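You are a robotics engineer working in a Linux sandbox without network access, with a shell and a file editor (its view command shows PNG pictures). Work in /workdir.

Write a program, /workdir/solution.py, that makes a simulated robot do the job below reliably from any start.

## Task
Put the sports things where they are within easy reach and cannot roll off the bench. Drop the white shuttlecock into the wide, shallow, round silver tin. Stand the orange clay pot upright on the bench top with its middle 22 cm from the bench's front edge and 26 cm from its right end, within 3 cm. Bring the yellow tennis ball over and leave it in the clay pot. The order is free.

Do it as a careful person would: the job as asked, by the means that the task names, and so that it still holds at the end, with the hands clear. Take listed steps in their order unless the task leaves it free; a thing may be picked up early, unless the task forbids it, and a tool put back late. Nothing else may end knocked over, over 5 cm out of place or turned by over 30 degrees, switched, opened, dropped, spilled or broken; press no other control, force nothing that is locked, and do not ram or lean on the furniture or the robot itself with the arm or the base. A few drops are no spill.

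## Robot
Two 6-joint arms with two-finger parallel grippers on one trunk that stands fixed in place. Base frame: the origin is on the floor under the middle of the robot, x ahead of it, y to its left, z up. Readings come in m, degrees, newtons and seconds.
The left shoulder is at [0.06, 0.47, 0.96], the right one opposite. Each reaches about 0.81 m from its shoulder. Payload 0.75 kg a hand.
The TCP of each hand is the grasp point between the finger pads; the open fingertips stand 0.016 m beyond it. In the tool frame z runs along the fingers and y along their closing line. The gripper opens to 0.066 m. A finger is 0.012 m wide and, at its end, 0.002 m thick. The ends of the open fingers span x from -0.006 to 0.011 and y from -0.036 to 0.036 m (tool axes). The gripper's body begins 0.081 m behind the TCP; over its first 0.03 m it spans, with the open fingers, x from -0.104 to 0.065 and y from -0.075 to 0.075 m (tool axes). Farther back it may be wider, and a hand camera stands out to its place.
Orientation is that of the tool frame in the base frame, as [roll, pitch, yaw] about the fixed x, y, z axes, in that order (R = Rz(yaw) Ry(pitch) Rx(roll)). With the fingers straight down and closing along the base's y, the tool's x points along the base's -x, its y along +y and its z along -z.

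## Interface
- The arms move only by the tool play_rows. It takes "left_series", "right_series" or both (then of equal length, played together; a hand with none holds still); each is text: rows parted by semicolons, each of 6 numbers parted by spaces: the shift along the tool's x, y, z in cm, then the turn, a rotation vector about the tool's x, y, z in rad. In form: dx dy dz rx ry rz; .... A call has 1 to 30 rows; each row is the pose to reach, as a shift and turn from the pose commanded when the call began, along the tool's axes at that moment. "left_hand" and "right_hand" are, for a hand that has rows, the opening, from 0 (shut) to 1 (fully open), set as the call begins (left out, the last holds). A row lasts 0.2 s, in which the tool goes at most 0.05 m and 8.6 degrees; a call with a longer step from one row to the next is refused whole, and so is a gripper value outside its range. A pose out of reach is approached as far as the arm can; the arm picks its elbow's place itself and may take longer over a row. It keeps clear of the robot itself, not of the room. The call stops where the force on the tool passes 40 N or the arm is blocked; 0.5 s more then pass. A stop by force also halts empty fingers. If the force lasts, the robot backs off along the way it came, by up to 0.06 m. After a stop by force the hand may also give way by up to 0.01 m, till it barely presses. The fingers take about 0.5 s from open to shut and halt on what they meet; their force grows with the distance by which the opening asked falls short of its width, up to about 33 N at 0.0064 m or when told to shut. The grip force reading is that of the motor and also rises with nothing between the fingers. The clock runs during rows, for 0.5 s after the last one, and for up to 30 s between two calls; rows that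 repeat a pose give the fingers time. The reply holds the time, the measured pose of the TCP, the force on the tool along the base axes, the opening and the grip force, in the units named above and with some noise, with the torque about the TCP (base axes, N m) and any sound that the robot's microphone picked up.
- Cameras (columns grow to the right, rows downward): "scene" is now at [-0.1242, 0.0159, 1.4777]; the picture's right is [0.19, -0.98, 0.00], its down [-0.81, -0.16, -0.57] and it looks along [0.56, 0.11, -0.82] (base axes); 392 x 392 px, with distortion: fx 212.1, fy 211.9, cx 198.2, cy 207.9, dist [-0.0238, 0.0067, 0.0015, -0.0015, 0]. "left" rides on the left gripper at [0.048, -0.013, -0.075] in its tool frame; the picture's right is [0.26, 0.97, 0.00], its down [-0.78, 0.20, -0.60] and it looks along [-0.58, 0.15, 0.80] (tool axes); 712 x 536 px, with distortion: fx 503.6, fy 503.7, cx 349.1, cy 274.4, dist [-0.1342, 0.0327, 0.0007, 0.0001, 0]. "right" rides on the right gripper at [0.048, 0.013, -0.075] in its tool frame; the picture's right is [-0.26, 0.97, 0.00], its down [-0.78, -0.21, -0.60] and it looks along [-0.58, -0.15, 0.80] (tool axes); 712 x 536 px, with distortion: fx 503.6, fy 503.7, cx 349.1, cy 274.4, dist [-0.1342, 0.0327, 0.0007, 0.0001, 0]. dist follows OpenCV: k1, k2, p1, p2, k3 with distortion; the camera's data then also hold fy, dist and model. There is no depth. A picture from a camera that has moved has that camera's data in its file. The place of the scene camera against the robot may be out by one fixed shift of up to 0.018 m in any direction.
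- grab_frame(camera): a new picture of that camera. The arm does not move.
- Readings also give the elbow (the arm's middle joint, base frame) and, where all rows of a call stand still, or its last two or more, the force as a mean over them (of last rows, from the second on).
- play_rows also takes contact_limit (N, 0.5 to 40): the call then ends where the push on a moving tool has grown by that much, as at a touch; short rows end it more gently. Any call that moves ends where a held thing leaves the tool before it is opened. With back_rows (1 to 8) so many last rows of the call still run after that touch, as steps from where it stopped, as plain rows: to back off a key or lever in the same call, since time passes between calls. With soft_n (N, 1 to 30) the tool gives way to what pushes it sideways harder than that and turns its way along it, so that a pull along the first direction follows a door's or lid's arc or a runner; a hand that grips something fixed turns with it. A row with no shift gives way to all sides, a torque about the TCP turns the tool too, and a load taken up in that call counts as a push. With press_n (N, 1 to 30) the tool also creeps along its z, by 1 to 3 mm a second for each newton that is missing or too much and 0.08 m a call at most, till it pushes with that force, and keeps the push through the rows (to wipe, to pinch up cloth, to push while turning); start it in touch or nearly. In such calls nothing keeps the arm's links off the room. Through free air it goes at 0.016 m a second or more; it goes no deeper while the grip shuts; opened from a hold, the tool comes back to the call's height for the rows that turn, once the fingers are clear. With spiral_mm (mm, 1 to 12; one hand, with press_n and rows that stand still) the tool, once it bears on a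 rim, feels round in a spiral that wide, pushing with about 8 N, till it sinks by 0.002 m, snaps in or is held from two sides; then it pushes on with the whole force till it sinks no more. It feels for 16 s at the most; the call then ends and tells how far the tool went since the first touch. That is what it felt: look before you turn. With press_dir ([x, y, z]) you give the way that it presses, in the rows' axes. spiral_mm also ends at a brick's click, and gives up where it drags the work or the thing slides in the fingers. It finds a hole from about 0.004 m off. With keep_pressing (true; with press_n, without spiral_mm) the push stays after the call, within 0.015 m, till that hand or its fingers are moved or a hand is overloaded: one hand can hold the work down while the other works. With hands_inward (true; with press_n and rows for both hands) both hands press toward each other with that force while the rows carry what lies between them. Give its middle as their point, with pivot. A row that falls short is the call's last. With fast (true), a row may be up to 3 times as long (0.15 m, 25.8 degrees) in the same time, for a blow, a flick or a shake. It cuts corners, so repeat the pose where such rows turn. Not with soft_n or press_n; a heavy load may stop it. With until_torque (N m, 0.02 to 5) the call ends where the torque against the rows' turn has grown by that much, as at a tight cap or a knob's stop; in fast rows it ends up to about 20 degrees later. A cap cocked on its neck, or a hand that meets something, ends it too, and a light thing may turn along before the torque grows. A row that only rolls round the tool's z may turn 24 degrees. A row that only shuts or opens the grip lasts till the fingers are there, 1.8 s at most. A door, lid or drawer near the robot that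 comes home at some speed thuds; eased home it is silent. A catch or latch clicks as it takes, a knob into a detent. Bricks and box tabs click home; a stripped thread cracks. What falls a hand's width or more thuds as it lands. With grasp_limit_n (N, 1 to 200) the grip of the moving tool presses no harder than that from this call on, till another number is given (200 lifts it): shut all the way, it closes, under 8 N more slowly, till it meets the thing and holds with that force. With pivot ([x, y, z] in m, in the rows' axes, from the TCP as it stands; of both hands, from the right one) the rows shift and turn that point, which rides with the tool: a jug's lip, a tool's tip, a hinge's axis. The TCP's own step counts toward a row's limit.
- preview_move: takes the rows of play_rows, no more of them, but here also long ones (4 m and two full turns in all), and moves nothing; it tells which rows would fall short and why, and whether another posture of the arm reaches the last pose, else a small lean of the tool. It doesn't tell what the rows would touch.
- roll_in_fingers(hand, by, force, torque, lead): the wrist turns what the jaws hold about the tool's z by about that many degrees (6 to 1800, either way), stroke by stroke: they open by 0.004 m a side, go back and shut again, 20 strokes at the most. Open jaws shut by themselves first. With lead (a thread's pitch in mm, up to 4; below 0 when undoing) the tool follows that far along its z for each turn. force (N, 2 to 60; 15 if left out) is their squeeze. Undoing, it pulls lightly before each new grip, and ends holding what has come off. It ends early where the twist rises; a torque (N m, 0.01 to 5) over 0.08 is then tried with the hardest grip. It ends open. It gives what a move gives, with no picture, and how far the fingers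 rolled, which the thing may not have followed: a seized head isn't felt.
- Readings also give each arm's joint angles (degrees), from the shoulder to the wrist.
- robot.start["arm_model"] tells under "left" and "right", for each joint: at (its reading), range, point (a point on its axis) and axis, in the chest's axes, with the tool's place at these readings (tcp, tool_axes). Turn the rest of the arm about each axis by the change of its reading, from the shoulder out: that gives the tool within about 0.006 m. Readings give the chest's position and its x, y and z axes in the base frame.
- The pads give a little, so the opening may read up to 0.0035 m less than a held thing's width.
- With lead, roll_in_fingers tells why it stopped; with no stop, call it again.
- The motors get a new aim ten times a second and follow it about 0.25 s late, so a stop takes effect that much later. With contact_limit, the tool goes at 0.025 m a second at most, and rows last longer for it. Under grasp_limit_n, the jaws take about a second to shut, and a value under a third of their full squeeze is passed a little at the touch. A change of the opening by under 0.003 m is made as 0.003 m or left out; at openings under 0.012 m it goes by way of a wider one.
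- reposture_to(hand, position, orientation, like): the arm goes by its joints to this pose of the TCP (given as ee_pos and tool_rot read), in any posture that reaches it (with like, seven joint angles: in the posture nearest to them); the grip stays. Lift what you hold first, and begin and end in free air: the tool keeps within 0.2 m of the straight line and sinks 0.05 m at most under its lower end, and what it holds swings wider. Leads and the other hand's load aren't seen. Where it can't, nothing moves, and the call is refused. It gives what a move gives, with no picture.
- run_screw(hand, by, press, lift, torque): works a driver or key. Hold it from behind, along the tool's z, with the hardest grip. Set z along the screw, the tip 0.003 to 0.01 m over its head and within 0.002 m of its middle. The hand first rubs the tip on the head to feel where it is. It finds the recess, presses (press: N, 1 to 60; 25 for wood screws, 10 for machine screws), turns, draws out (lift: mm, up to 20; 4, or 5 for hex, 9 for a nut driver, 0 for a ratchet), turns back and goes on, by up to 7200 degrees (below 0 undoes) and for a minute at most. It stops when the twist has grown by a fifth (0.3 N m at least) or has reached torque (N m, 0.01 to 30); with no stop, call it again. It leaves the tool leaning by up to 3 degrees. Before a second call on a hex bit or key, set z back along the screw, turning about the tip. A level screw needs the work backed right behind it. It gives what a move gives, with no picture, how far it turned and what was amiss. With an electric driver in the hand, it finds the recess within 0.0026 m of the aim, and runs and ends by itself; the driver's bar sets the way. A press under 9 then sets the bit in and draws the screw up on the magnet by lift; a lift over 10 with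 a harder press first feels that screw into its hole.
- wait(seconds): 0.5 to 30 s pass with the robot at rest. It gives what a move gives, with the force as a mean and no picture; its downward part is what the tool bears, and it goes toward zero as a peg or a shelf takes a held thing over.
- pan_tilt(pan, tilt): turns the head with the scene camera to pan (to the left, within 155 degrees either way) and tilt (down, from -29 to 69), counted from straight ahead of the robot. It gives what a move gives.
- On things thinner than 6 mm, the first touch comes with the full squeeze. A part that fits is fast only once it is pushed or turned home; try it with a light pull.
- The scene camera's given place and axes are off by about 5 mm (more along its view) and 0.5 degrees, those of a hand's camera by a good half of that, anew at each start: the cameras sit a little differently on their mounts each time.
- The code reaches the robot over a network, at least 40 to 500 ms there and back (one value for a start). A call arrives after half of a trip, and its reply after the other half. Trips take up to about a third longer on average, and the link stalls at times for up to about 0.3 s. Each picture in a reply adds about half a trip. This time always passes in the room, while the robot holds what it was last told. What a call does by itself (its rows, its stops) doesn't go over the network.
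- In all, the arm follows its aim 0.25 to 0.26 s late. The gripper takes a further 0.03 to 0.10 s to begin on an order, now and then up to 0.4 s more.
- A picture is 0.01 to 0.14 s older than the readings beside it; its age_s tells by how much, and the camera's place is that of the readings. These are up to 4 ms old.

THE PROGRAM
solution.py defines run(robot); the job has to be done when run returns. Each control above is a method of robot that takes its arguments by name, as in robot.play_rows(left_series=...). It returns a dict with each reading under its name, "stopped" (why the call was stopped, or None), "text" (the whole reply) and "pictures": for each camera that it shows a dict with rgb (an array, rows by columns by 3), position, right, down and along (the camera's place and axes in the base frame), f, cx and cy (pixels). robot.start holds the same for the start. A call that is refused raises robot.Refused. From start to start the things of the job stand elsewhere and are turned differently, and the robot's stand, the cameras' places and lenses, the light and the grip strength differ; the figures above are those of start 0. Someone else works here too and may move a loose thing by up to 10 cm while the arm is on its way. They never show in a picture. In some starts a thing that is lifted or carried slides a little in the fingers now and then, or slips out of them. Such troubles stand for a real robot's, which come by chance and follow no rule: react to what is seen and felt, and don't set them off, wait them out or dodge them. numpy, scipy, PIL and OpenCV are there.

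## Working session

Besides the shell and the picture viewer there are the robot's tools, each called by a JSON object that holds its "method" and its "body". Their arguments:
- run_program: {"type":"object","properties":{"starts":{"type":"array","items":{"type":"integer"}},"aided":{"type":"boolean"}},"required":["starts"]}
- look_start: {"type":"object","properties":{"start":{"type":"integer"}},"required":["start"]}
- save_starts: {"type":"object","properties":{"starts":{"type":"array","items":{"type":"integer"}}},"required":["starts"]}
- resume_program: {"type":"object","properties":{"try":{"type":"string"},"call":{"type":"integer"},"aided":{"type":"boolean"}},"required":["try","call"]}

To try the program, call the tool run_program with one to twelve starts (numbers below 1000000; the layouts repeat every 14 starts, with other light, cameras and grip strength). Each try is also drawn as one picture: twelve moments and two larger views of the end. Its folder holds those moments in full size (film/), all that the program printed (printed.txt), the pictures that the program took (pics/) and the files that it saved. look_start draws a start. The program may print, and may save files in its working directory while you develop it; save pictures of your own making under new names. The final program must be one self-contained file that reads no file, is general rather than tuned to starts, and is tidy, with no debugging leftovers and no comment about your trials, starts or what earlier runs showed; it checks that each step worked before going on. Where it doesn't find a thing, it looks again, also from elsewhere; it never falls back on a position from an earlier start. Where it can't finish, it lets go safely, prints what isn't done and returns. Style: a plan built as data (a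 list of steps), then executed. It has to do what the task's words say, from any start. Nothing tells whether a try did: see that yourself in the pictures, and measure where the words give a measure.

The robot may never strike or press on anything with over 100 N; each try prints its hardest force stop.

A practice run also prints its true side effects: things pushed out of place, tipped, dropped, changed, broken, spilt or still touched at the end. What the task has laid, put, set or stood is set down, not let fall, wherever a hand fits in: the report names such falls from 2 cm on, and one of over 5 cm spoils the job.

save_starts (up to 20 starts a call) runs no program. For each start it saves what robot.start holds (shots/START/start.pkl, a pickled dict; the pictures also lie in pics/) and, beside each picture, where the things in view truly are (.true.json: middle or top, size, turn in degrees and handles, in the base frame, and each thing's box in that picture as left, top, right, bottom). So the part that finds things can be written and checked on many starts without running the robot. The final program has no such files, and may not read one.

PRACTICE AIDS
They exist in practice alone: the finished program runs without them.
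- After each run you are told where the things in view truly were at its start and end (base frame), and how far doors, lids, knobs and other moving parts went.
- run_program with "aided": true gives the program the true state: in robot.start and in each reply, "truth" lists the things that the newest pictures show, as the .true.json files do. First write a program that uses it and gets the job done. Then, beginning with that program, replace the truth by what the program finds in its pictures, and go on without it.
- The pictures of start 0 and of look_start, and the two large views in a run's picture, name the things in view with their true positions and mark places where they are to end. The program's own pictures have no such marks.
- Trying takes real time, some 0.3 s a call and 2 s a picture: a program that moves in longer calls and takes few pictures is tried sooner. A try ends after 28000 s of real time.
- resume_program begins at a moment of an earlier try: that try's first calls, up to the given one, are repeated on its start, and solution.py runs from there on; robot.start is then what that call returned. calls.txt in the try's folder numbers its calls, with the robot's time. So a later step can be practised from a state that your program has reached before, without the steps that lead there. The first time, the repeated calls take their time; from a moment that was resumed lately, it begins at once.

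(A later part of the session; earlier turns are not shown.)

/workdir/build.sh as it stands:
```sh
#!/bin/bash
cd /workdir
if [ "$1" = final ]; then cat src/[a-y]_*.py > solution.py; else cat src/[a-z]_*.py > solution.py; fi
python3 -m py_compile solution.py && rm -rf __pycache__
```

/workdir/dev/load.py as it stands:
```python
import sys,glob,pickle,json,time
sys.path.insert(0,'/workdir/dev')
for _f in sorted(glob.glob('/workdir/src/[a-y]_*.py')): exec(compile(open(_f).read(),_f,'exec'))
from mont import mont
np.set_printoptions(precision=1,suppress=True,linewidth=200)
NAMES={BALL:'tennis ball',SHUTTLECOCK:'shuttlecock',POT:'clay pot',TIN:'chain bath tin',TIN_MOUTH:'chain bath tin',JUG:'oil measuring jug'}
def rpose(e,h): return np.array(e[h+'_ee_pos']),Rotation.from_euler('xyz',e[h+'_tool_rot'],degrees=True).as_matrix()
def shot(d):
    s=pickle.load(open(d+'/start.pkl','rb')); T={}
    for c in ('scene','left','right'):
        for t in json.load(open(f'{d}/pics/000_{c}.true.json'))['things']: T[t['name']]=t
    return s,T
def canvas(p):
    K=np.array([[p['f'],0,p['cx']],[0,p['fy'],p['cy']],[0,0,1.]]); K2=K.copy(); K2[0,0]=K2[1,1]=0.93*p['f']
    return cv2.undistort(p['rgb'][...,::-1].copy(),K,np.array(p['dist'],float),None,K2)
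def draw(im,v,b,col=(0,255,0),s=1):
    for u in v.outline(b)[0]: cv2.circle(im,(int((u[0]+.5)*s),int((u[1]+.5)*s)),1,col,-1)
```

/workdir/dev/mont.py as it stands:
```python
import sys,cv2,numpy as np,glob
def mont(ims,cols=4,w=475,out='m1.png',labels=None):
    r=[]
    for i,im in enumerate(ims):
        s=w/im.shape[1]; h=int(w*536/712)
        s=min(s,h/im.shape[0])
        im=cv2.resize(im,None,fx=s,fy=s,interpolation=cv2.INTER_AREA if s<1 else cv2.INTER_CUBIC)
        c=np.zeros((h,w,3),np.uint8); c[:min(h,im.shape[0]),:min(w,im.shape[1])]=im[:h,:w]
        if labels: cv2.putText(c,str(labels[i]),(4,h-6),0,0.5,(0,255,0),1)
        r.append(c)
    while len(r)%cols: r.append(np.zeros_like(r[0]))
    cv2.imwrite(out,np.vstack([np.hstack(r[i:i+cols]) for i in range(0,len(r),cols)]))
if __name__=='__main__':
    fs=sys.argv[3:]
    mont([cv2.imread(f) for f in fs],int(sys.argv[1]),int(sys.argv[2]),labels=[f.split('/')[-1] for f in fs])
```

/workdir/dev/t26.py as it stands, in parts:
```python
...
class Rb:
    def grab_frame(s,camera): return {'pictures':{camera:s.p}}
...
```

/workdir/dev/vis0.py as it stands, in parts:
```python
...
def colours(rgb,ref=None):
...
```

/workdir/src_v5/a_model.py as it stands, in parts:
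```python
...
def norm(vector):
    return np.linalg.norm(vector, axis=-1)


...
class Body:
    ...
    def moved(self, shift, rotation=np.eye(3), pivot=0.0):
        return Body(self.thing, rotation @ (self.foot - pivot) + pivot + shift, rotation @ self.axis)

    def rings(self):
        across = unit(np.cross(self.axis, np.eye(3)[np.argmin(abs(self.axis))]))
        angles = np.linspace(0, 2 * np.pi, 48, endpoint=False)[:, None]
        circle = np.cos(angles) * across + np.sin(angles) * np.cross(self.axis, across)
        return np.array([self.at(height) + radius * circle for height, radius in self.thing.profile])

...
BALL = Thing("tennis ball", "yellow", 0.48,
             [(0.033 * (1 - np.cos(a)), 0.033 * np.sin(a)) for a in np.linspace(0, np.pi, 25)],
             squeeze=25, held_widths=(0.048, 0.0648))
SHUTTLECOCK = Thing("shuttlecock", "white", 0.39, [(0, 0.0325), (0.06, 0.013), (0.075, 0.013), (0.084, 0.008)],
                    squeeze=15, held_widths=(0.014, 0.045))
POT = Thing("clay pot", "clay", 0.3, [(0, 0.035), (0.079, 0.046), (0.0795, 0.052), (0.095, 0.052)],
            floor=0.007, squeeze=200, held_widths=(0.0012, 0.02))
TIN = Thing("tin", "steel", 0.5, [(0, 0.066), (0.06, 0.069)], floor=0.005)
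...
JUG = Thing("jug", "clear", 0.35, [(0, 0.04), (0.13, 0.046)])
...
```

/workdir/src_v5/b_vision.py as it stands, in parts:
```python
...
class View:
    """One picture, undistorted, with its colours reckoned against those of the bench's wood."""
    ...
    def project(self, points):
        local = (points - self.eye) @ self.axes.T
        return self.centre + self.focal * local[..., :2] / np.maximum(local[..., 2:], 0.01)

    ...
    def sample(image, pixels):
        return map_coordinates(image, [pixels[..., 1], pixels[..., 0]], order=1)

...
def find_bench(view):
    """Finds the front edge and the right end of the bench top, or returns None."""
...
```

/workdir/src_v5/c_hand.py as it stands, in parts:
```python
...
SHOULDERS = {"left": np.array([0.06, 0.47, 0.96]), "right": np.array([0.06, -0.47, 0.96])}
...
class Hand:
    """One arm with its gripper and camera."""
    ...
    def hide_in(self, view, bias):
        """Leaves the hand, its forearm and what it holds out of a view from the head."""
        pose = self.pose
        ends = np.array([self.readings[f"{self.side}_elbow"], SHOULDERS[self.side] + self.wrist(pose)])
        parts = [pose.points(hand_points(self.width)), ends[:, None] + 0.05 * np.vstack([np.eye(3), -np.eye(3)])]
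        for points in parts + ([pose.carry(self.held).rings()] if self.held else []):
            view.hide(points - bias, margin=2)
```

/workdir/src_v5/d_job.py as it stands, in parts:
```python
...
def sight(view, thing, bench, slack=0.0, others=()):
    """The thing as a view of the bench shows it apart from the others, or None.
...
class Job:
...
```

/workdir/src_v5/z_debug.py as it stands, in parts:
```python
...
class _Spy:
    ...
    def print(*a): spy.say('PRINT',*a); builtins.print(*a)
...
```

```bash
cd /workdir; cat dev/show.py; for s in 4005 4007 4009 4015 4013; do echo == $s; ls runs/017_start$s runs/017_start$s/pics | tr '\n' ' ' | cut -c1-900; echo; done; head -30 runs/017_start4005/calls.txt | cut -c1-200
```

```text
exec(open('/workdir/dev/load.py').read())
run=sorted(glob.glob(f'/workdir/runs/*_start{sys.argv[1]}'))[-1]
log,fits=pickle.load(open(run+'/log.pkl','rb'))
idx=[int(a) for a in sys.argv[4:]] or [i for i,e in enumerate(log) if e[1]!='scene']
ims=[]
for i in idx:
    im=canvas(log[i][2]); s=1
    if log[i][1]=='scene': s=3; im=cv2.resize(im,None,fx=3,fy=3,interpolation=cv2.INTER_CUBIC)
    F=[f for f in fits if f[0]==i]; seen=set()
    for _,n,px,good in F:
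        if not good and n in seen: continue
        seen.add(n)
        for u in px: cv2.circle(im,(int((u[0]+.5)*s),int((u[1]+.5)*s)),1 if s==3 else 2,(0,255,0) if good else (255,0,255),-1)
    if s==3: im=im[330:780,300:900]
    ims.append(im)
mont(ims,int(sys.argv[2]),int(sys.argv[3]),out='/workdir/m1.png',labels=idx)
== 4005
runs/017_start4005: calls.txt film film.png pics printed.txt solution.py  runs/017_start4005/pics: 000_left.json 000_left.png 000_right.json 000_right.png 000_scene.json 000_scene.png 005_scene.json 005_scene.png 008_left.json 008_left.png 011_left.json 011_left.png 019_left.json 019_left.png 028_scene.json 028_scene.png 029_left.json 029_left.png 047_scene.json 047_scene.png 049_right.json 049_right.png 053_right.json 053_right.png 056_scene.json 056_scene.png 058_right.json 058_right.png 062_right.json 062_right.png 065_right.json 065_right.png 072_right.json 072_right.png 075_right.json 075_right.png 090_scene.json 090_scene.png 092_right.json 092_right.png 095_right.json 095_right.png 098_right.json 098_right.png 100_right.json 100_right.png 107_right.json 107_right.png 115_scene.json 115_scene.png 117_right.json 117_right.png 119_right.json 119_right.png 131_scene.json 131_scene.png

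== 4007
runs/017_start4007: calls.txt film film.png pics printed.txt solution.py  runs/017_start4007/pics: 000_left.json 000_left.png 000_right.json 000_right.png 000_scene.json 000_scene.png 005_scene.json 005_scene.png 008_left.json 008_left.png 012_left.json 012_left.png 018_left.json 018_left.png 027_scene.json 027_scene.png 028_left.json 028_left.png 046_scene.json 046_scene.png 048_right.json 048_right.png 051_right.json 051_right.png 054_right.json 054_right.png 062_scene.json 062_scene.png 064_right.json 064_right.png 067_right.json 067_right.png 070_right.json 070_right.png 077_right.json 077_right.png 082_right.json 082_right.png 093_scene.json 093_scene.png 095_right.json 095_right.png 098_right.json 098_right.png 101_right.json 101_right.png 104_right.json 104_right.png 110_right.json 110_right.png 118_scene.json 118_scene.png 120_right.json 120_right.png 124_right.json 124_right.png

== 4009
runs/017_start4009: calls.txt film film.png pics printed.txt solution.py  runs/017_start4009/pics: 000_left.json 000_left.png 000_right.json 000_right.png 000_scene.json 000_scene.png 005_scene.json 005_scene.png 008_left.json 008_left.png 010_left.json 010_left.png 014_left.json 014_left.png 020_left.json 020_left.png 026_scene.json 026_scene.png 027_left.json 027_left.png 046_scene.json 046_scene.png 048_right.json 048_right.png 051_right.json 051_right.png 053_scene.json 053_scene.png 055_right.json 055_right.png 058_right.json 058_right.png 061_right.json 061_right.png 063_right.json 063_right.png 065_right.json 065_right.png 072_right.json 072_right.png 078_right.json 078_right.png 092_scene.json 092_scene.png 094_right.json 094_right.png 097_right.json 097_right.png 100_right.json 100_right.png 102_right.json 102_right.png 109_right.json 109_right.png 116_scene.json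 116_scene.png 1

== 4015
runs/017_start4015: calls.txt film film.png pics printed.txt solution.py  runs/017_start4015/pics: 000_left.json 000_left.png 000_right.json 000_right.png 000_scene.json 000_scene.png 005_scene.json 005_scene.png 008_left.json 008_left.png 010_left.json 010_left.png 014_left.json 014_left.png 023_scene.json 023_scene.png 026_left.json 026_left.png 028_left.json 028_left.png 032_left.json 032_left.png 038_left.json 038_left.png 046_scene.json 046_scene.png 047_left.json 047_left.png 065_scene.json 065_scene.png 067_right.json 067_right.png 070_right.json 070_right.png 072_right.json 072_right.png 077_right.json 077_right.png 087_scene.json 087_scene.png 089_right.json 089_right.png 093_right.json 093_right.png 095_right.json 095_right.png 101_right.json 101_right.png 107_right.json 107_right.png 120_scene.json 120_scene.png 122_right.json 122_right.png 125_right.json 125_right.png 130_rig

== 4013
runs/017_start4013: calls.txt film film.png pics printed.txt solution.py  runs/017_start4013/pics: 000_left.json 000_left.png 000_right.json 000_right.png 000_scene.json 000_scene.png 005_scene.json 005_scene.png 008_left.json 008_left.png 011_left.json 011_left.png 019_left.json 019_left.png 026_scene.json 026_scene.png 027_left.json 027_left.png 046_scene.json 046_scene.png 048_right.json 048_right.png 052_right.json 052_right.png 057_right.json 057_right.png 064_right.json 064_right.png 071_right.json 071_right.png 087_scene.json 087_scene.png 089_right.json 089_right.png 095_right.json 095_right.png 101_right.json 101_right.png 113_scene.json 113_scene.png 115_right.json 115_right.png 118_right.json 118_right.png 121_right.json 121_right.png 127_right.json 127_right.png 130_right.json 130_right.png 144_scene.json 144_scene.png 146_right.json 146_right.png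 148_right.json 148_right.png

1 4.3 s play_rows
2 7.5 s play_rows
3 8.7 s pan_tilt
4 8.8 s grab_frame
5 14.1 s play_rows
6 14.2 s grab_frame
7 17.4 s play_rows
8 18.4 s play_rows
9 18.5 s grab_frame
10 21.7 s play_rows
11 22.9 s play_rows
12 26.3 s play_rows
13 28.5 s play_rows
14 30.1 s play_rows
15 30.2 s grab_frame
16 32.2 s play_rows
17 34.0 s play_rows
18 35.8 s play_rows
19 37.6 s play_rows
20 39.4 s play_rows
21 40.6 s play_rows
22 40.7 s grab_frame
23 41.1 s grab_frame
24 42.7 s play_rows
25 44.1 s play_rows
26 45.5 s play_rows
27 46.9 s play_rows
28 48.3 s play_rows
29 49.7 s play_rows
30 51.1 s play_rows
```

```bash
cd /workdir; r=runs/017_start; python3 dev/mont.py 5 380 ${r}4005/pics/{047_scene,049_right,053_right,056_scene,058_right}.png ${r}4007/pics/{046_scene,048_right,051_right,054_right,062_scene}.png ${r}4009/pics/{046_scene,048_right,051_right,053_scene,055_right}.png ${r}4015/pics/{005_scene,008_left,010_left,014_left,023_scene}.png
```

```text
(no output)
```

View /workdir/m1.png

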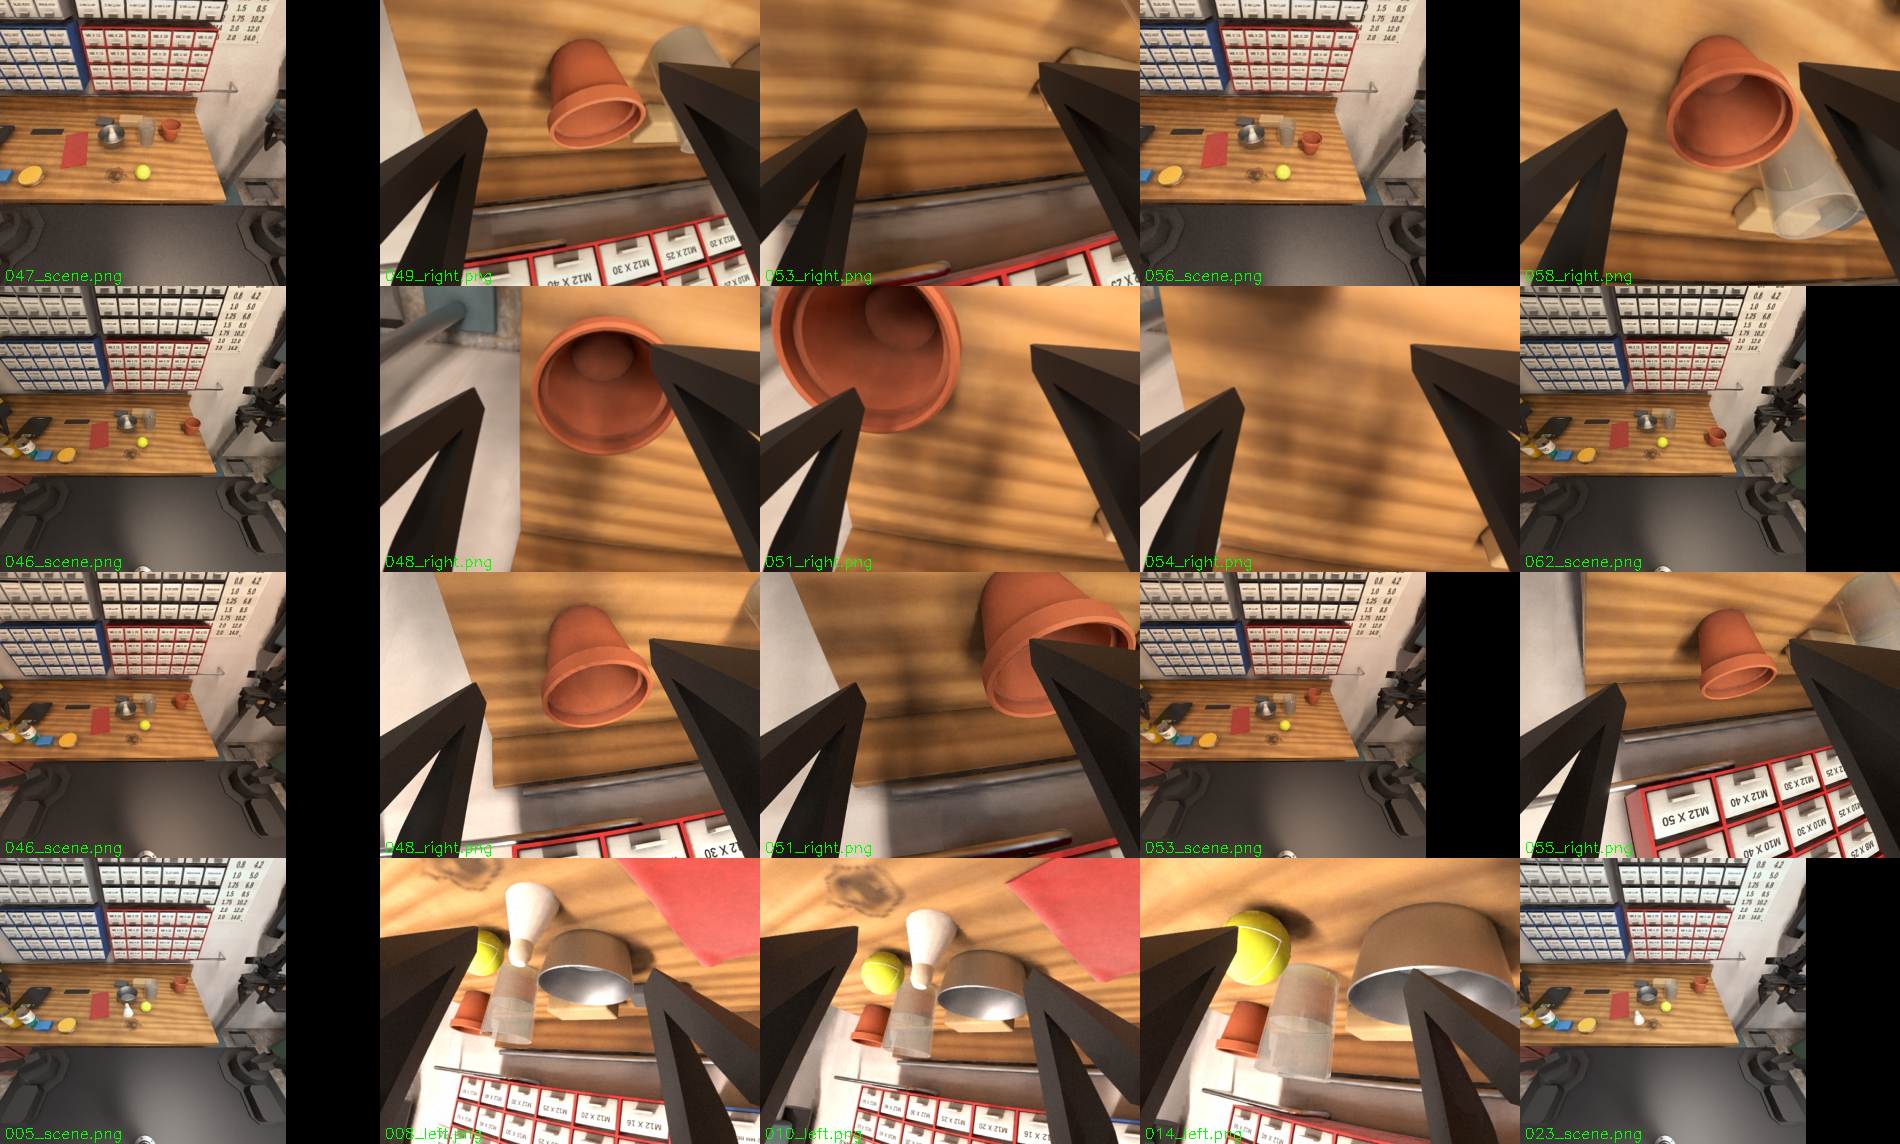

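```bash
cd /workdir; r=runs/017_start; ls ${r}4013/pics/*.png | sed 's/.*\///' | tr '\n' ' '; echo; grep -n -v -E "play_rows$|grab_frame$" ${r}4013/calls.txt | head; python3 - <<'EOF'
import json,glob
for f in sorted(glob.glob('/workdir/runs/017_start4013/pics/*right.json')):
    d=json.load(open(f)); print(f[-14:], d.get('position'), d.get('along'))
EOF
python3 dev/mont.py 6 320 $(ls ${r}4013/pics/*.png | sed -n '10,40p')
```

```text
000_left.png 000_right.png 000_scene.png 005_scene.png 008_left.png 011_left.png 019_left.png 026_scene.png 027_left.png 046_scene.png 048_right.png 052_right.png 057_right.png 064_right.png 071_right.png 087_scene.png 089_right.png 095_right.png 101_right.png 113_scene.png 115_right.png 118_right.png 121_right.png 127_right.png 130_right.png 144_scene.png 146_right.png 148_right.png 152_right.png 154_right.png 159_right.png 168_scene.png 170_right.png 172_right.png 185_scene.png 
3:3 8.9 s pan_tilt
000_right.json [0.2253, -0.086, 1.2171] [0.5741, -0.1604, -0.803]
048_right.json [0.354, -0.3271, 1.0859] [0.9176, 0.2371, -0.3189]
052_right.json [0.5296, -0.3041, 1.0317] [0.914, 0.2365, -0.3297]
057_right.json [0.5499, -0.2912, 1.0067] [0.9164, 0.2371, -0.3225]
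064_right.json [0.5605, -0.2869, 1.0174] [0.911, 0.2398, -0.3354]
071_right.json [0.3665, -0.1893, 1.0218] [0.7479, 0.579, -0.3246]
089_right.json [0.2439, -0.1282, 1.0557] [0.6099, 0.7236, -0.3232]
095_right.json [0.3383, -0.0028, 0.9633] [0.5948, 0.7266, -0.3438]
101_right.json [0.3413, 0.0177, 0.9618] [0.5993, 0.7391, -0.3077]
115_right.json [0.2264, -0.172, 1.1053] [0.5376, 0.565, -0.6259]
118_right.json [0.2485, -0.0698, 1.0708] [0.5282, 0.5788, -0.6213]
121_right.json [0.2445, -0.0638, 1.0415] [0.5251, 0.5787, -0.624]
127_right.json [0.2481, -0.0606, 1.045] [0.527, 0.5599, -0.6394]
130_right.json [0.3203, -0.1128, 1.0511] [0.6355, 0.4505, -0.627]
146_right.json [0.2163, -0.1775, 1.0455] [0.6254, 0.7396, -0.2485]
148_right.json [0.3324, -0.0029, 0.9644] [0.6158, 0.7502, -0.2408]
152_right.json [0.3399, 0.0132, 0.9439] [0.6228, 0.7451, -0.2387]
154_right.json [0.3396, 0.0154, 0.9388] [0.6246, 0.7424, -0.2421]
159_right.json [0.3465, 0.0295, 0.9496] [0.6155, 0.7477, -0.2494]
170_right.json [0.3716, -0.1416, 1.0696] [0.5657, 0.344, -0.7494]
172_right.json [0.3646, -0.1329, 1.0648] [0.5598, 0.3402, -0.7556]
```

View /workdir/m1.png

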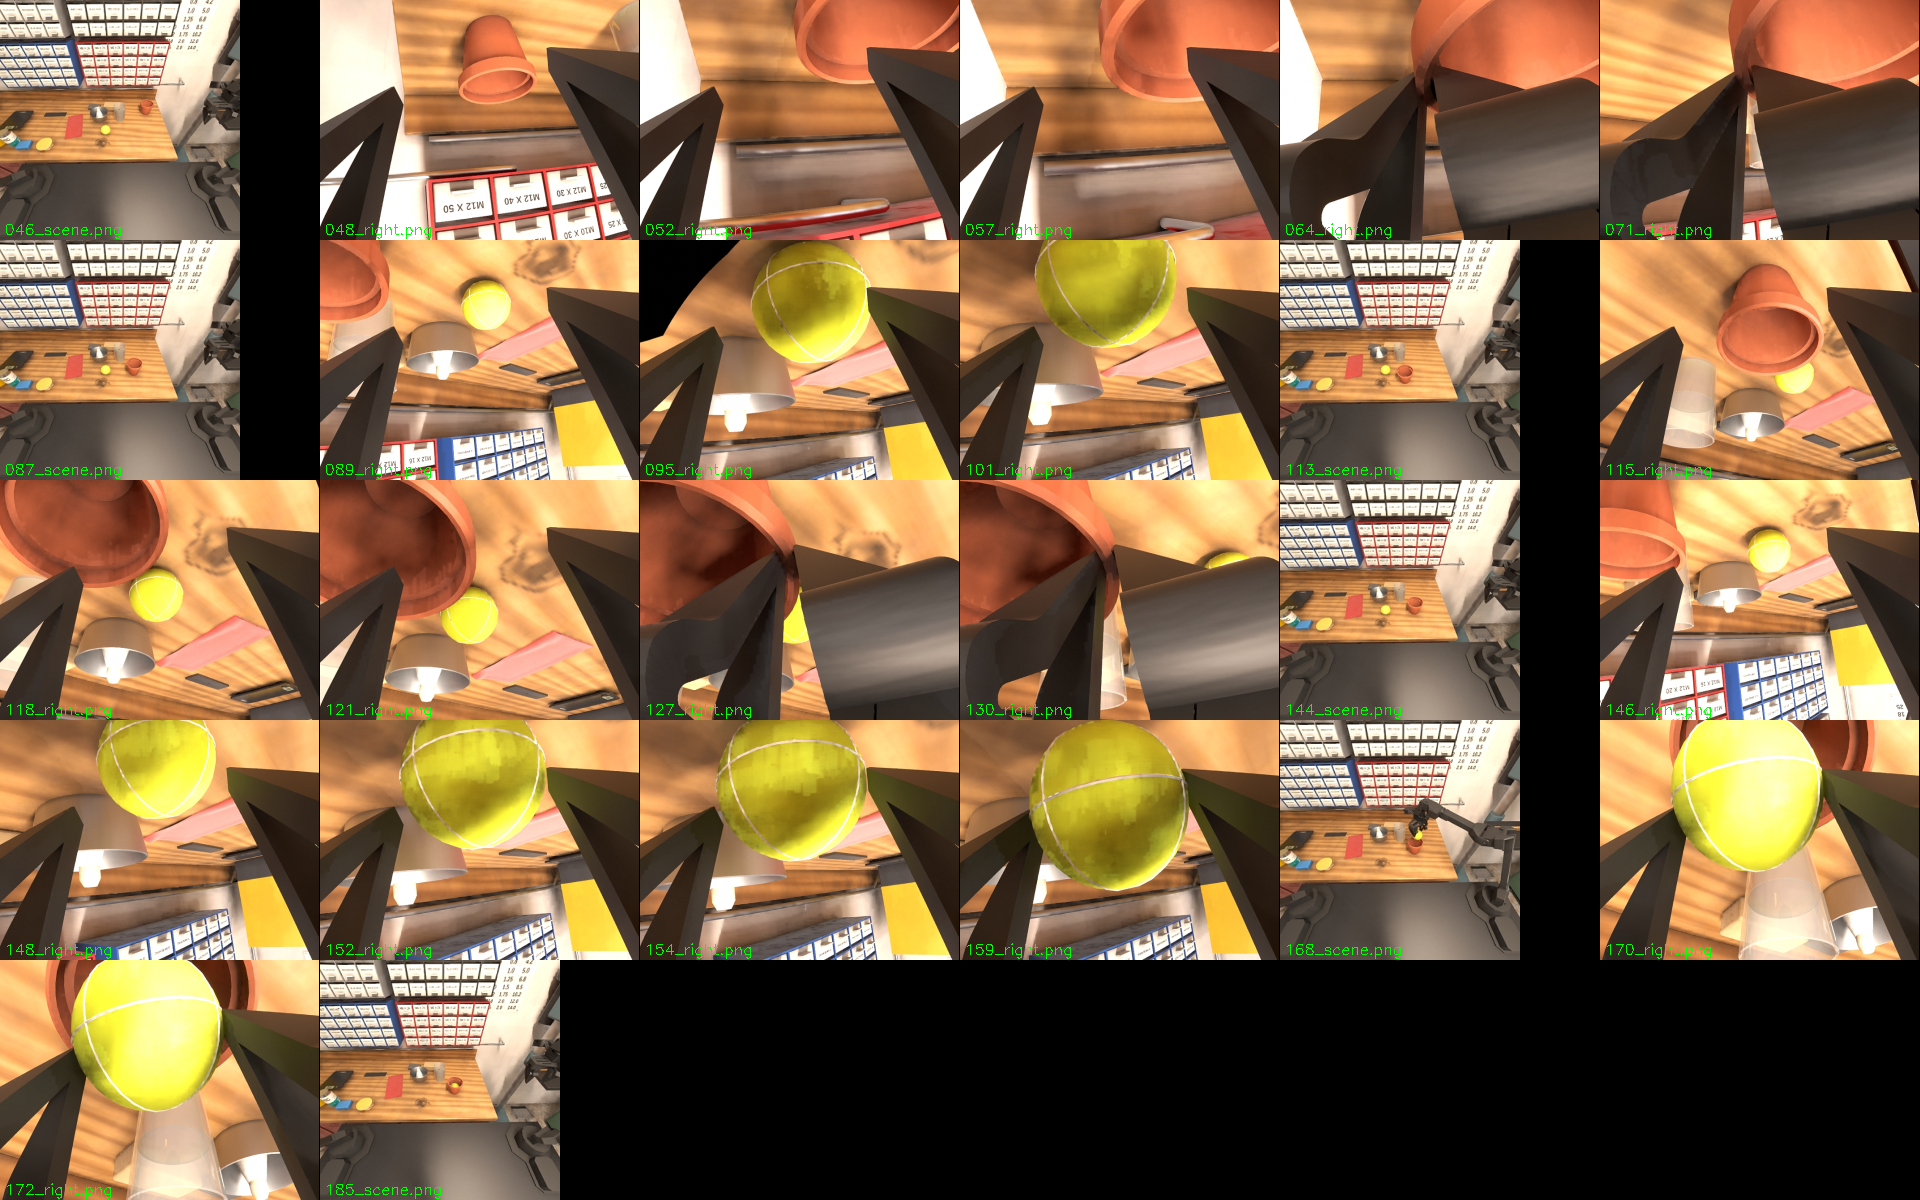

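```bash
cd /workdir; cp solution.py solution_v5_final.py; ./build.sh; wc -l solution.py
```

```text
1134 solution.py
```

{"method": "run_program", "body": {"starts": [4013], "aided": true}}

```text
start 4013: the program ran to its end; ended at 178 s after 109 calls; force stops 0; side effects: none; picture: runs/018_start4013/film.png
truly, at the start (base frame, m): shuttlecock middle [0.417, 0.211, 0.902], turned 47.0 degrees; chain bath tin middle [0.555, 0.165, 0.89], turned -3.0 degrees; clay pot middle [0.615, -0.215, 0.907], turned -49.0 degrees; parts bench top top [0.43, 0.35, 0.86], turned -90.0 degrees; tennis ball middle [0.395, 0.102, 0.893], turned 1.0 degrees; oil measuring jug middle [0.54, 0.003, 0.925], turned -90.0 degrees; shop rag middle [0.47, 0.351, 0.861], its own corners [[0.339, 0.385, 0.861], [0.34, 0.383, 0.863], [0.575, 0.43, 0.863], [0.575, 0.432, 0.861]], 52% lying open; angles drawer middle [0.416, -0.02, 0.723], slid to 0.0 (shut 0.0, open 0.408)
truly, at the end (base frame, m): shuttlecock middle [0.558, 0.174, 0.906], turned 60.0 degrees; chain bath tin middle [0.555, 0.165, 0.89], turned -3.0 degrees; clay pot middle [0.399, -0.096, 0.907], turned -27.0 degrees; parts bench top top [0.43, 0.35, 0.86], turned -90.0 degrees; tennis ball middle [0.399, -0.094, 0.898], turned -25.0 degrees; empty soda can middle [0.31, 0.7, 0.921], turned -90.0 degrees; wax pad middle [0.288, 0.625, 0.874]; wax tin middle [0.29, 0.49, 0.873], turned -90.0 degrees; empty soda can middle [0.31, 0.8, 0.921], turned -90.0 degrees; shop rag middle [0.47, 0.351, 0.861], its own corners [[0.339, 0.385, 0.861], [0.34, 0.383, 0.863], [0.575, 0.43, 0.863], [0.575, 0.432, 0.861]], 52% lying open
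truly, parts that move: angles drawer slides from 0 (shut) to 408 (open) mm: 0 at the start, 0 to 0 on the way, 0 at the end; knobs drawer slides from 0 (shut) to 408 (open) mm: 0 at the start, 0 to 0 on the way, 0 at the end; M12 x 16 drawer slides from 0 (shut) to 115 (open) mm: 0 at the start, 0 to 0 on the way, 0 at the end; M12 x 20 drawer slides from 0 (shut) to 115 (open) mm: 0 at the start, 0 to 0 on the way, 0 at the end; 32 mm bearing drawer slides from 0 (shut) to 115 (open) mm: 0 at the start, 0 to 0 on the way, 0 at the end; M10 x 16 drawer slides from 0 (shut) to 115 (open) mm: 0 at the start, 0 to 0 on the way, 0 at the end; M10 x 20 drawer slides from 0 (shut) to 115 (open) mm: 0 at the start, 0 to 0 on the way, 0 at the end; M8 x 16 drawer slides from 0 (shut) to 115 (open) mm: 0 at the start, 0 to 0 on the way, 0 at the end
All done.
```

```bash
cd /workdir; grep -n grab_frame runs/017_start4013/calls.txt | sed -n 12,18p; sed -n 72,100p runs/017_start4013/calls.txt; cat runs/017_start4013/pics/095_right.json | head -c 900; ls runs/017_start4013/film
```

```text
57:57 97.7 s grab_frame
70:70 119.4 s grab_frame
72:72 125.1 s grab_frame
77:77 132.1 s grab_frame
82:82 139.3 s grab_frame
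92:92 158.7 s grab_frame
94:94 165.0 s grab_frame
72 125.1 s grab_frame
73 129.1 s play_rows
74 130.1 s play_rows
75 131.1 s play_rows
76 132.1 s play_rows
77 132.1 s grab_frame
78 134.4 s play_rows
79 136.4 s play_rows
80 137.8 s play_rows
81 139.2 s play_rows
82 139.3 s grab_frame
83 141.3 s play_rows
84 142.9 s play_rows
85 144.5 s play_rows
86 146.3 s play_rows
87 148.8 s play_rows
88 150.4 s play_rows
89 152.2 s play_rows
90 154.0 s play_rows
91 158.6 s play_rows
92 158.7 s grab_frame
93 164.9 s play_rows
94 165.0 s grab_frame
95 172.1 s play_rows
96 172.2 s grab_frame
97 174.8 s play_rows
98 176.0 s play_rows
99 176.0 s grab_frame
100 178.0 s play_rows
{"position": [0.3383, -0.0028, 0.9633], "right": [-0.7325, 0.6661, 0.1407], "down": [0.3313, 0.1682, 0.9284], "along": [0.5948, 0.7266, -0.3438], "f": 503.6, "cx": 349.1, "cy": 274.4, "fy": 503.7, "dist": [-0.1342, 0.0327, 0.0007, 0.0001, 0], "model": "radial", "age_s": 0.035}00_0s.png
01_14s.png
02_39s.png
03_57s.png
04_75s.png
05_98s.png
06_119s.png
07_144s.png
08_172s.png
09_204s.png
10_243s.png
11_267s.png
```

```bash
cd /workdir; cat > solution.py <<'EOF'
def run(robot):
    s=robot.start
    print({k:s[k] for k in s if k.startswith('right_')}, s.get('stopped'))
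    r=robot.grab_frame(camera='scene')
    for t in r['truth']:
        if t['name'] in('clay pot','tennis ball'): print(t)
EOF
```

```text
(no output)
```

{"method": "resume_program", "body": {"try": "017_start4013", "call": 73, "aided": true}}

```text
start 4013: the program ran to its end; ended at 129 s after 1 calls; force stops 0; side effects: none; picture: runs/019_start4013/film.png
truly, at the start (base frame, m): shuttlecock middle [0.417, 0.211, 0.902], turned 47.0 degrees; chain bath tin middle [0.555, 0.165, 0.89], turned -3.0 degrees; clay pot middle [0.615, -0.215, 0.907], turned -49.0 degrees; parts bench top top [0.43, 0.35, 0.86], turned -90.0 degrees; tennis ball middle [0.395, 0.102, 0.893], turned 1.0 degrees; oil measuring jug middle [0.54, 0.003, 0.925], turned -90.0 degrees; shop rag middle [0.47, 0.351, 0.861], its own corners [[0.339, 0.385, 0.861], [0.34, 0.383, 0.863], [0.575, 0.43, 0.863], [0.575, 0.432, 0.861]], 52% lying open; angles drawer middle [0.416, -0.02, 0.723], slid to 0.0 (shut 0.0, open 0.408)
truly, at the end (base frame, m): shuttlecock middle [0.562, 0.169, 0.906], turned 47.0 degrees; chain bath tin middle [0.555, 0.165, 0.89], turned -3.0 degrees; clay pot middle [0.332, -0.033, 0.907], turned -33.0 degrees; parts bench top top [0.43, 0.35, 0.86], turned -90.0 degrees; tennis ball middle [0.395, 0.102, 0.893], turned 1.0 degrees; oil measuring jug middle [0.54, 0.003, 0.925], turned -90.0 degrees; angles drawer middle [0.416, -0.02, 0.723], slid to 0.0 (shut 0.0, open 0.408); empty soda can middle [0.31, 0.7, 0.921], turned -90.0 degrees; wax pad middle [0.288, 0.625, 0.874]; wax tin middle [0.29, 0.49, 0.873], turned -90.0 degrees; shop rag middle [0.47, 0.351, 0.861], its own corners [[0.339, 0.385, 0.861], [0.34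, 0.383, 0.863], [0.575, 0.43, 0.863], [0.575, 0.432, 0.861]], 52% lying open; grout sponge middle [0.68, 0.07, 0.883]; sanding sponge middle [0.68, 0.23, 0.873]; empty soda can middle [0.31, 0.8, 0.921], turned -90.0 degrees; M12 x 20 drawer middle [0.77, 0.115, 1.083], slid to 0.0 (shut 0.0, open 0.115); M12 x 25 drawer middle [0.77, 0.021, 1.083], slid to 0.0 (shut 0.0, open 0.115)
truly, parts that move: angles drawer slides from 0 (shut) to 408 (open) mm: 0 at the start, 0 to 0 on the way, 0 at the end; knobs drawer slides from 0 (shut) to 408 (open) mm: 0 at the start, 0 to 0 on the way, 0 at the end; M12 x 16 drawer slides from 0 (shut) to 115 (open) mm: 0 at the start, 0 to 0 on the way, 0 at the end; M12 x 20 drawer slides from 0 (shut) to 115 (open) mm: 0 at the start, 0 to 0 on the way, 0 at the end; M10 x 20 drawer slides from 0 (shut) to 115 (open) mm: 0 at the start, 0 to 0 on the way, 0 at the end; M12 x 25 drawer slides from 0 (shut) to 115 (open) mm: 0 at the start, 0 to 0 on the way, 0 at the end; M16 washer drawer slides from 0 (shut) to 115 (open) mm: 0 at the start, 0 to 0 on the way, 0 at the end; M8 x 16 drawer slides from 0 (shut) to 115 (open) mm: 0 at the start, 0 to 0 on the way, 0 at the end
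{'right_ee_pos': [0.3877, 0.0702, 0.9392], 'right_tool_rot': [-179.9, 34.9, -119.4], 'right_ft_force': [-13.7, -19.7, -2.9], 'right_torque': [0.29, -0.2, -0.01], 'right_gripper_width': 0.066, 'right_gripper_force': 0.2, 'right_joint angles': [58.4, 36.1, 0.0, 66.4, 1.6, 42.7, -3.0], 'right_elbow': [0.178, -0.2788, 1.167]} None
{'name': 'clay pot', 'centre': [0.332, -0.033, 0.907], 'size': [0.105, 0.102, 0.095], 'yaw': -33.0, 'tilt': 0, 'foot_top_z': [0.86, 0.955]}
{'name': 'tennis ball', 'centre': [0.395, 0.102, 0.893], 'size': [0.066, 0.066, 0.066], 'yaw': 1.0, 'tilt': 0, 'foot_top_z': [0.86, 0.926]}
```

{"method": "resume_program", "body": {"try": "017_start4013", "call": 76, "aided": true}}

```text
start 4013: the program ran to its end; ended at 132 s after 1 calls; force stops 0; side effects: none; picture: runs/020_start4013/film.png
truly, at the start (base frame, m): shuttlecock middle [0.417, 0.211, 0.902], turned 47.0 degrees; chain bath tin middle [0.555, 0.165, 0.89], turned -3.0 degrees; clay pot middle [0.615, -0.215, 0.907], turned -49.0 degrees; parts bench top top [0.43, 0.35, 0.86], turned -90.0 degrees; tennis ball middle [0.395, 0.102, 0.893], turned 1.0 degrees; oil measuring jug middle [0.54, 0.003, 0.925], turned -90.0 degrees; shop rag middle [0.47, 0.351, 0.861], its own corners [[0.339, 0.385, 0.861], [0.34, 0.383, 0.863], [0.575, 0.43, 0.863], [0.575, 0.432, 0.861]], 52% lying open; angles drawer middle [0.416, -0.02, 0.723], slid to 0.0 (shut 0.0, open 0.408)
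truly, at the end (base frame, m): shuttlecock middle [0.562, 0.169, 0.906], turned 47.0 degrees; chain bath tin middle [0.555, 0.165, 0.89], turned -3.0 degrees; clay pot middle [0.332, -0.033, 0.907], turned -33.0 degrees; parts bench top top [0.43, 0.35, 0.86], turned -90.0 degrees; tennis ball middle [0.395, 0.102, 0.893], turned 1.0 degrees; oil measuring jug middle [0.54, 0.003, 0.925], turned -90.0 degrees; angles drawer middle [0.416, -0.02, 0.723], slid to 0.0 (shut 0.0, open 0.408); empty soda can middle [0.31, 0.7, 0.921], turned -90.0 degrees; wax pad middle [0.288, 0.625, 0.874]; wax tin middle [0.29, 0.49, 0.873], turned -90.0 degrees; grout sponge middle [0.68, 0.07, 0.883]; shop rag middle [0.47, 0.351, 0.861], its own corners [[0.339, 0.385, 0.861], [0.34, 0.383, 0.863], [0.575, 0.43, 0.863], [0.575, 0.432, 0.861]], 52% lying open; sanding sponge middle [0.68, 0.23, 0.873]; empty soda can middle [0.31, 0.8, 0.921], turned -90.0 degrees; M12 x 20 drawer middle [0.77, 0.115, 1.083], slid to 0.0 (shut 0.0, open 0.115); M12 x 25 drawer middle [0.77, 0.021, 1.083], slid to 0.0 (shut 0.0, open 0.115)
truly, parts that move: angles drawer slides from 0 (shut) to 408 (open) mm: 0 at the start, 0 to 0 on the way, 0 at the end; M12 x 20 drawer slides from 0 (shut) to 115 (open) mm: 0 at the start, 0 to 0 on the way, 0 at the end; M12 x 25 drawer slides from 0 (shut) to 115 (open) mm: 0 at the start, 0 to 0 on the way, 0 at the end
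{'right_ee_pos': [0.3895, 0.0624, 0.9272], 'right_tool_rot': [-179.9, 33.8, -119.8], 'right_ft_force': [11.7, 18.9, -2.6], 'right_torque': [0.01, 0.02, 0.03], 'right_gripper_width': 0.066, 'right_gripper_force': 0.2, 'right_joint angles': [57.8, 36.0, 0.0, 68.3, 1.9, 41.9, -3.4], 'right_elbow': [0.18, -0.2798, 1.168]} None
{'name': 'clay pot', 'centre': [0.332, -0.033, 0.907], 'size': [0.105, 0.102, 0.095], 'yaw': -33.0, 'tilt': 0, 'foot_top_z': [0.86, 0.955]}
{'name': 'tennis ball', 'centre': [0.395, 0.102, 0.893], 'size': [0.066, 0.066, 0.066], 'yaw': 1.0, 'tilt': 0, 'foot_top_z': [0.86, 0.926]}
```

{"method": "resume_program", "body": {"try": "017_start4013", "call": 81, "aided": true}}

```text
start 4013: the program ran to its end; ended at 139 s after 1 calls; force stops 0; side effects: clay pot is still touched; picture: runs/021_start4013/film.png
truly, at the start (base frame, m): shuttlecock middle [0.417, 0.211, 0.902], turned 47.0 degrees; chain bath tin middle [0.555, 0.165, 0.89], turned -3.0 degrees; clay pot middle [0.615, -0.215, 0.907], turned -49.0 degrees; parts bench top top [0.43, 0.35, 0.86], turned -90.0 degrees; tennis ball middle [0.395, 0.102, 0.893], turned 1.0 degrees; oil measuring jug middle [0.54, 0.003, 0.925], turned -90.0 degrees; shop rag middle [0.47, 0.351, 0.861], its own corners [[0.339, 0.385, 0.861], [0.34, 0.383, 0.863], [0.575, 0.43, 0.863], [0.575, 0.432, 0.861]], 52% lying open; angles drawer middle [0.416, -0.02, 0.723], slid to 0.0 (shut 0.0, open 0.408)
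truly, at the end (base frame, m): shuttlecock middle [0.562, 0.169, 0.906], turned 47.0 degrees; chain bath tin middle [0.555, 0.165, 0.89], turned -3.0 degrees; clay pot middle [0.333, -0.031, 0.908], turned -33.0 degrees; parts bench top top [0.43, 0.35, 0.86], turned -90.0 degrees; tennis ball middle [0.395, 0.102, 0.893], turned 1.0 degrees; oil measuring jug middle [0.54, 0.003, 0.925], turned -90.0 degrees; angles drawer middle [0.416, -0.02, 0.723], slid to 0.0 (shut 0.0, open 0.408); shop rag middle [0.47, 0.351, 0.861], its own corners [[0.339, 0.385, 0.861], [0.34, 0.383, 0.863], [0.575, 0.43, 0.863], [0.575, 0.432, 0.861]], 52% lying open; empty soda can middle [0.31, 0.7, 0.921], turned -90.0 degrees; wax pad middle [0.288, 0.625, 0.874]; grout sponge middle [0.68, 0.07, 0.883]; wax tin middle [0.29, 0.49, 0.873], turned -90.0 degrees; sanding sponge middle [0.68, 0.23, 0.873]; empty soda can middle [0.31, 0.8, 0.921], turned -90.0 degrees; M12 x 20 drawer middle [0.77, 0.115, 1.083], slid to 0.0 (shut 0.0, open 0.115); M12 x 25 drawer middle [0.77, 0.021, 1.083], slid to 0.0 (shut 0.0, open 0.115)
truly, parts that move: angles drawer slides from 0 (shut) to 408 (open) mm: 0 at the start, 0 to 0 on the way, 0 at the end; M12 x 20 drawer slides from 0 (shut) to 115 (open) mm: 0 at the start, 0 to 0 on the way, 0 at the end; M12 x 25 drawer slides from 0 (shut) to 115 (open) mm: 0 at the start, 0 to 0 on the way, 0 at the end
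{'right_ee_pos': [0.3928, 0.0841, 0.9288], 'right_tool_rot': [-180.0, 36.0, -119.7], 'right_ft_force': [-5.9, -4.7, 15.5], 'right_torque': [-1.01, 0.71, -0.16], 'right_gripper_width': 0.066, 'right_gripper_force': 0.2, 'right_joint angles': [58.7, 39.3, 0.0, 63.1, 1.4, 41.7, -2.3], 'right_elbow': [0.183, -0.2678, 1.155]} None
{'name': 'clay pot', 'centre': [0.333, -0.031, 0.908], 'size': [0.105, 0.102, 0.095], 'yaw': -33.0, 'tilt': 2, 'foot_top_z': [0.859, 0.958]}
{'name': 'tennis ball', 'centre': [0.395, 0.102, 0.893], 'size': [0.066, 0.066, 0.066], 'yaw': 1.0, 'tilt': 0, 'foot_top_z': [0.86, 0.926]}
```

```bash
cd /workdir; cat dev/load.py; cat dev/t22.py | head -30; ls runs | tr '\n' ' '; cat > dev/t27.py <<'EOF'
import glob,pickle,numpy as np
T=[]
for f in sorted(glob.glob('/workdir/runs/01[0-8]_*/log.pkl')):
    try: log,_=pickle.load(open(f,'rb'))
    except Exception as e: continue
    for i,(r,cam,pic,tr) in enumerate(log):
        if cam!='scene' and r[cam+'_gripper_width']>0.065: T.append((np.linalg.norm(r[cam+'_torque']),f.split('/')[3],i,r[cam+'_ft_force']))
    del log
T.sort(reverse=True); print(len(T)); [print(t) for t in T[:12]]; print(np.percentile([t[0] for t in T],[50,90,99]))
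EOF
python3 dev/t27.py
```

```text
import sys,glob,pickle,json,time
sys.path.insert(0,'/workdir/dev')
for _f in sorted(glob.glob('/workdir/src/[a-y]_*.py')): exec(compile(open(_f).read(),_f,'exec'))
from mont import mont
np.set_printoptions(precision=1,suppress=True,linewidth=200)
NAMES={BALL:'tennis ball',SHUTTLECOCK:'shuttlecock',POT:'clay pot',TIN:'chain bath tin',TIN_MOUTH:'chain bath tin',JUG:'oil measuring jug'}
def rpose(e,h): return np.array(e[h+'_ee_pos']),Rotation.from_euler('xyz',e[h+'_tool_rot'],degrees=True).as_matrix()
def shot(d):
    s=pickle.load(open(d+'/start.pkl','rb')); T={}
    for c in ('scene','left','right'):
        for t in json.load(open(f'{d}/pics/000_{c}.true.json'))['things']: T[t['name']]=t
    return s,T
def canvas(p):
    K=np.array([[p['f'],0,p['cx']],[0,p['fy'],p['cy']],[0,0,1.]]); K2=K.copy(); K2[0,0]=K2[1,1]=0.93*p['f']
    return cv2.undistort(p['rgb'][...,::-1].copy(),K,np.array(p['dist'],float),None,K2)
def draw(im,v,b,col=(0,255,0),s=1):
    for u in v.outline(b)[0]: cv2.circle(im,(int((u[0]+.5)*s),int((u[1]+.5)*s)),1,col,-1)
exec(open('/workdir/dev/load.py').read())
def pic(run,name):
    p=json.load(open(f'/workdir/runs/{run}/pics/{name}.json')); p['rgb']=cv2.imread(f'/workdir/runs/{run}/pics/{name}.png')[...,::-1].copy(); return p
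if __name__=='__main__':
    run='014_start3005'
    B=find_bench(View(pic(run,'005_scene'))); print('mark',B.point(.22,.26)*1000)
    ims=[]
    for n in ('084','120','145','148','151','153','172','174','176','211'):
        p=pic(run,n+'_scene'); v=View(p); im=cv2.resize(canvas(p),None,fx=6,fy=6,interpolation=cv2.INTER_CUBIC)
        g,s=search(v,POT,B.point(.28,.55),.65,B.holds); m=fit_at_rest(v,g,g.foot,0,0)
        print(n,'score %.2f'%s,g.foot*1000,m.body.foot*1000,m.body.upright,'sup %.2f view %.2f'%(m.support,m.in_view),shows_inside(v,BALL,m.body), [bool(sight(v,t,B)) for t in (TIN,JUG,POT)])
        draw(im,v,m.body,s=6); c=(v.project(on_bench(B.point(.22,.26),0.06)[None])[0]*6).astype(int)
        ims.append(im[c[1]-220:c[1]+160,c[0]-250:c[0]+250])
    mont(ims,5,380,out='/workdir/m1.png')
002_start3 003_start3 004_start17 007_start3 008_start196 008_start197 008_start198 008_start200 008_start201 008_start202 009_start203 009_start204 009_start205 009_start206 009_start207 009_start208 009_start209 009_start210 010_start1002 010_start1003 010_start1004 010_start1005 010_start1006 010_start1007 010_start1008 010_start1009 010_start1010 010_start1011 010_start1012 010_start1013 011_start1004 011_start1010 011_start2001 011_start2002 011_start2003 011_start2004 011_start2005 011_start2006 011_start2007 011_start2008 011_start2009 011_start2010 012_start1004 012_start2006 012_start2011 012_start2012 012_start2013 012_start2014 013_start2015 013_start2016 013_start2017 013_start2018 013_start2019 014_start3000 014_start3001 014_start3002 014_start3003 014_start3004 014_start3005 014_start3006 014_start3007 014_start3008 014_start3009 014_start3010 014_start3011 015_start3001 015_start3004 015_start3005 015_start3007 016_start3004 016_start3005 016_start3007 017_start4004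 017_start4005 017_start4006 017_start4007 017_start4008 017_start4009 017_start4010 017_start4011 017_start4012 017_start4013 017_start4014 017_start4015 018_start4013 019_start4013 020_start4013 021_start4013 540
(np.float64(0.5060632371551999), '010_start1007', 15, [-8.6, -13.7, 1.2])
(np.float64(0.5033885179461287), '010_start1007', 12, [-6.2, -12.2, -3.2])
(np.float64(0.5016971197844372), '011_start2001', 14, [7.9, 12.2, 5.6])
(np.float64(0.49929950931279715), '011_start2009', 2, [-9.3, 9.0, -1.4])
(np.float64(0.4920365840057017), '011_start2009', 16, [2.5, 4.0, 6.0])
(np.float64(0.49132473986152986), '013_start2015', 3, [-16.7, -4.7, -14.8])
(np.float64(0.4855924216871593), '013_start2015', 30, [-10.9, 15.7, -8.0])
(np.float64(0.4850773134253962), '010_start1007', 6, [-0.7, -0.4, 6.7])
(np.float64(0.4811444689487763), '015_start3007', 29, [-3.7, -5.9, 3.3])
(np.float64(0.4804164859785725), '010_start1007', 13, [7.5, 13.7, 6.1])
(np.float64(0.4791659420284376), '011_start2001', 8, [-18.9, -7.4, -6.3])
(np.float64(0.477179211617606), '015_start3007', 28, [-9.4, -18.2, -0.1])
[0.35881744 0.44296708 0.48908914]
```

```bash
cd /workdir; cat > dev/t28.py <<'EOF'
exec(open('/workdir/dev/load.py').read())
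def pts(body):
    return body.middle+(body.rings()-body.middle)*np.array([0.3,0.55,0.8])[:,None,None,None]
def share(v,body):
    px=v.project(pts(body).reshape(-1,3)); seen=v.sample(v.seen,px)>0.99
    return seen.mean(), (v.sample(v.colours['wood'],px[seen]).mean() if seen.any() else 0)
R={t:[] for t in (TIN,POT,JUG,BALL,SHUTTLECOCK)}; M={t:[] for t in R}
rng=np.random.default_rng(0)
for d in sorted(glob.glob('/workdir/shots/*'))[:54]:
    s,T=shot(d); v=View(s['pictures']['scene']); 
    J=Job.__new__(Job); J.readings=s
    for side in SHOULDERS: Hand(None,side,s).hide_in(v,np.zeros(3))
    B=find_bench(v)
    if not B: continue
    shown={}
    for t in R:
        b=sight(v,t,B,0,shown.values())
        if not b: continue
        shown[t]=b; R[t].append(share(v,b)[1])
        for r in (0.03,0.05,0.08):
            a=rng.uniform(0,6.28); M[t].append((r,share(v,b.moved(r*np.array([np.cos(a),np.sin(a),0])))[1]))
for t in R:
    m=np.array(M[t]); print(t.name,len(R[t]),'present',np.round(np.percentile(R[t],[50,90,100]),2).tolist(),'moved',[np.round(np.percentile(m[m[:,0]==r,1],[10,50]),2).tolist() for r in (0.03,0.05,0.08)])
EOF
python3 dev/t28.py
```

```text
tin 12 present [0.14, 0.19, 0.25] moved [[0.1, 0.25], [0.1, 0.29], [0.08, 0.37]]
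clay pot 22 present [0.0, 0.0, 0.01] moved [[0.02, 0.14], [0.03, 0.5], [0.03, 0.77]]
jug 51 present [0.07, 0.09, 0.11] moved [[0.14, 0.24], [0.19, 0.48], [0.17, 0.83]]
tennis ball 54 present [0.0, 0.0, 0.0] moved [[0.1, 0.17], [0.55, 0.74], [0.89, 1.0]]
shuttlecock 54 present [0.0, 0.01, 0.02] moved [[0.06, 0.62], [0.14, 0.92], [0.61, 0.95]]
```

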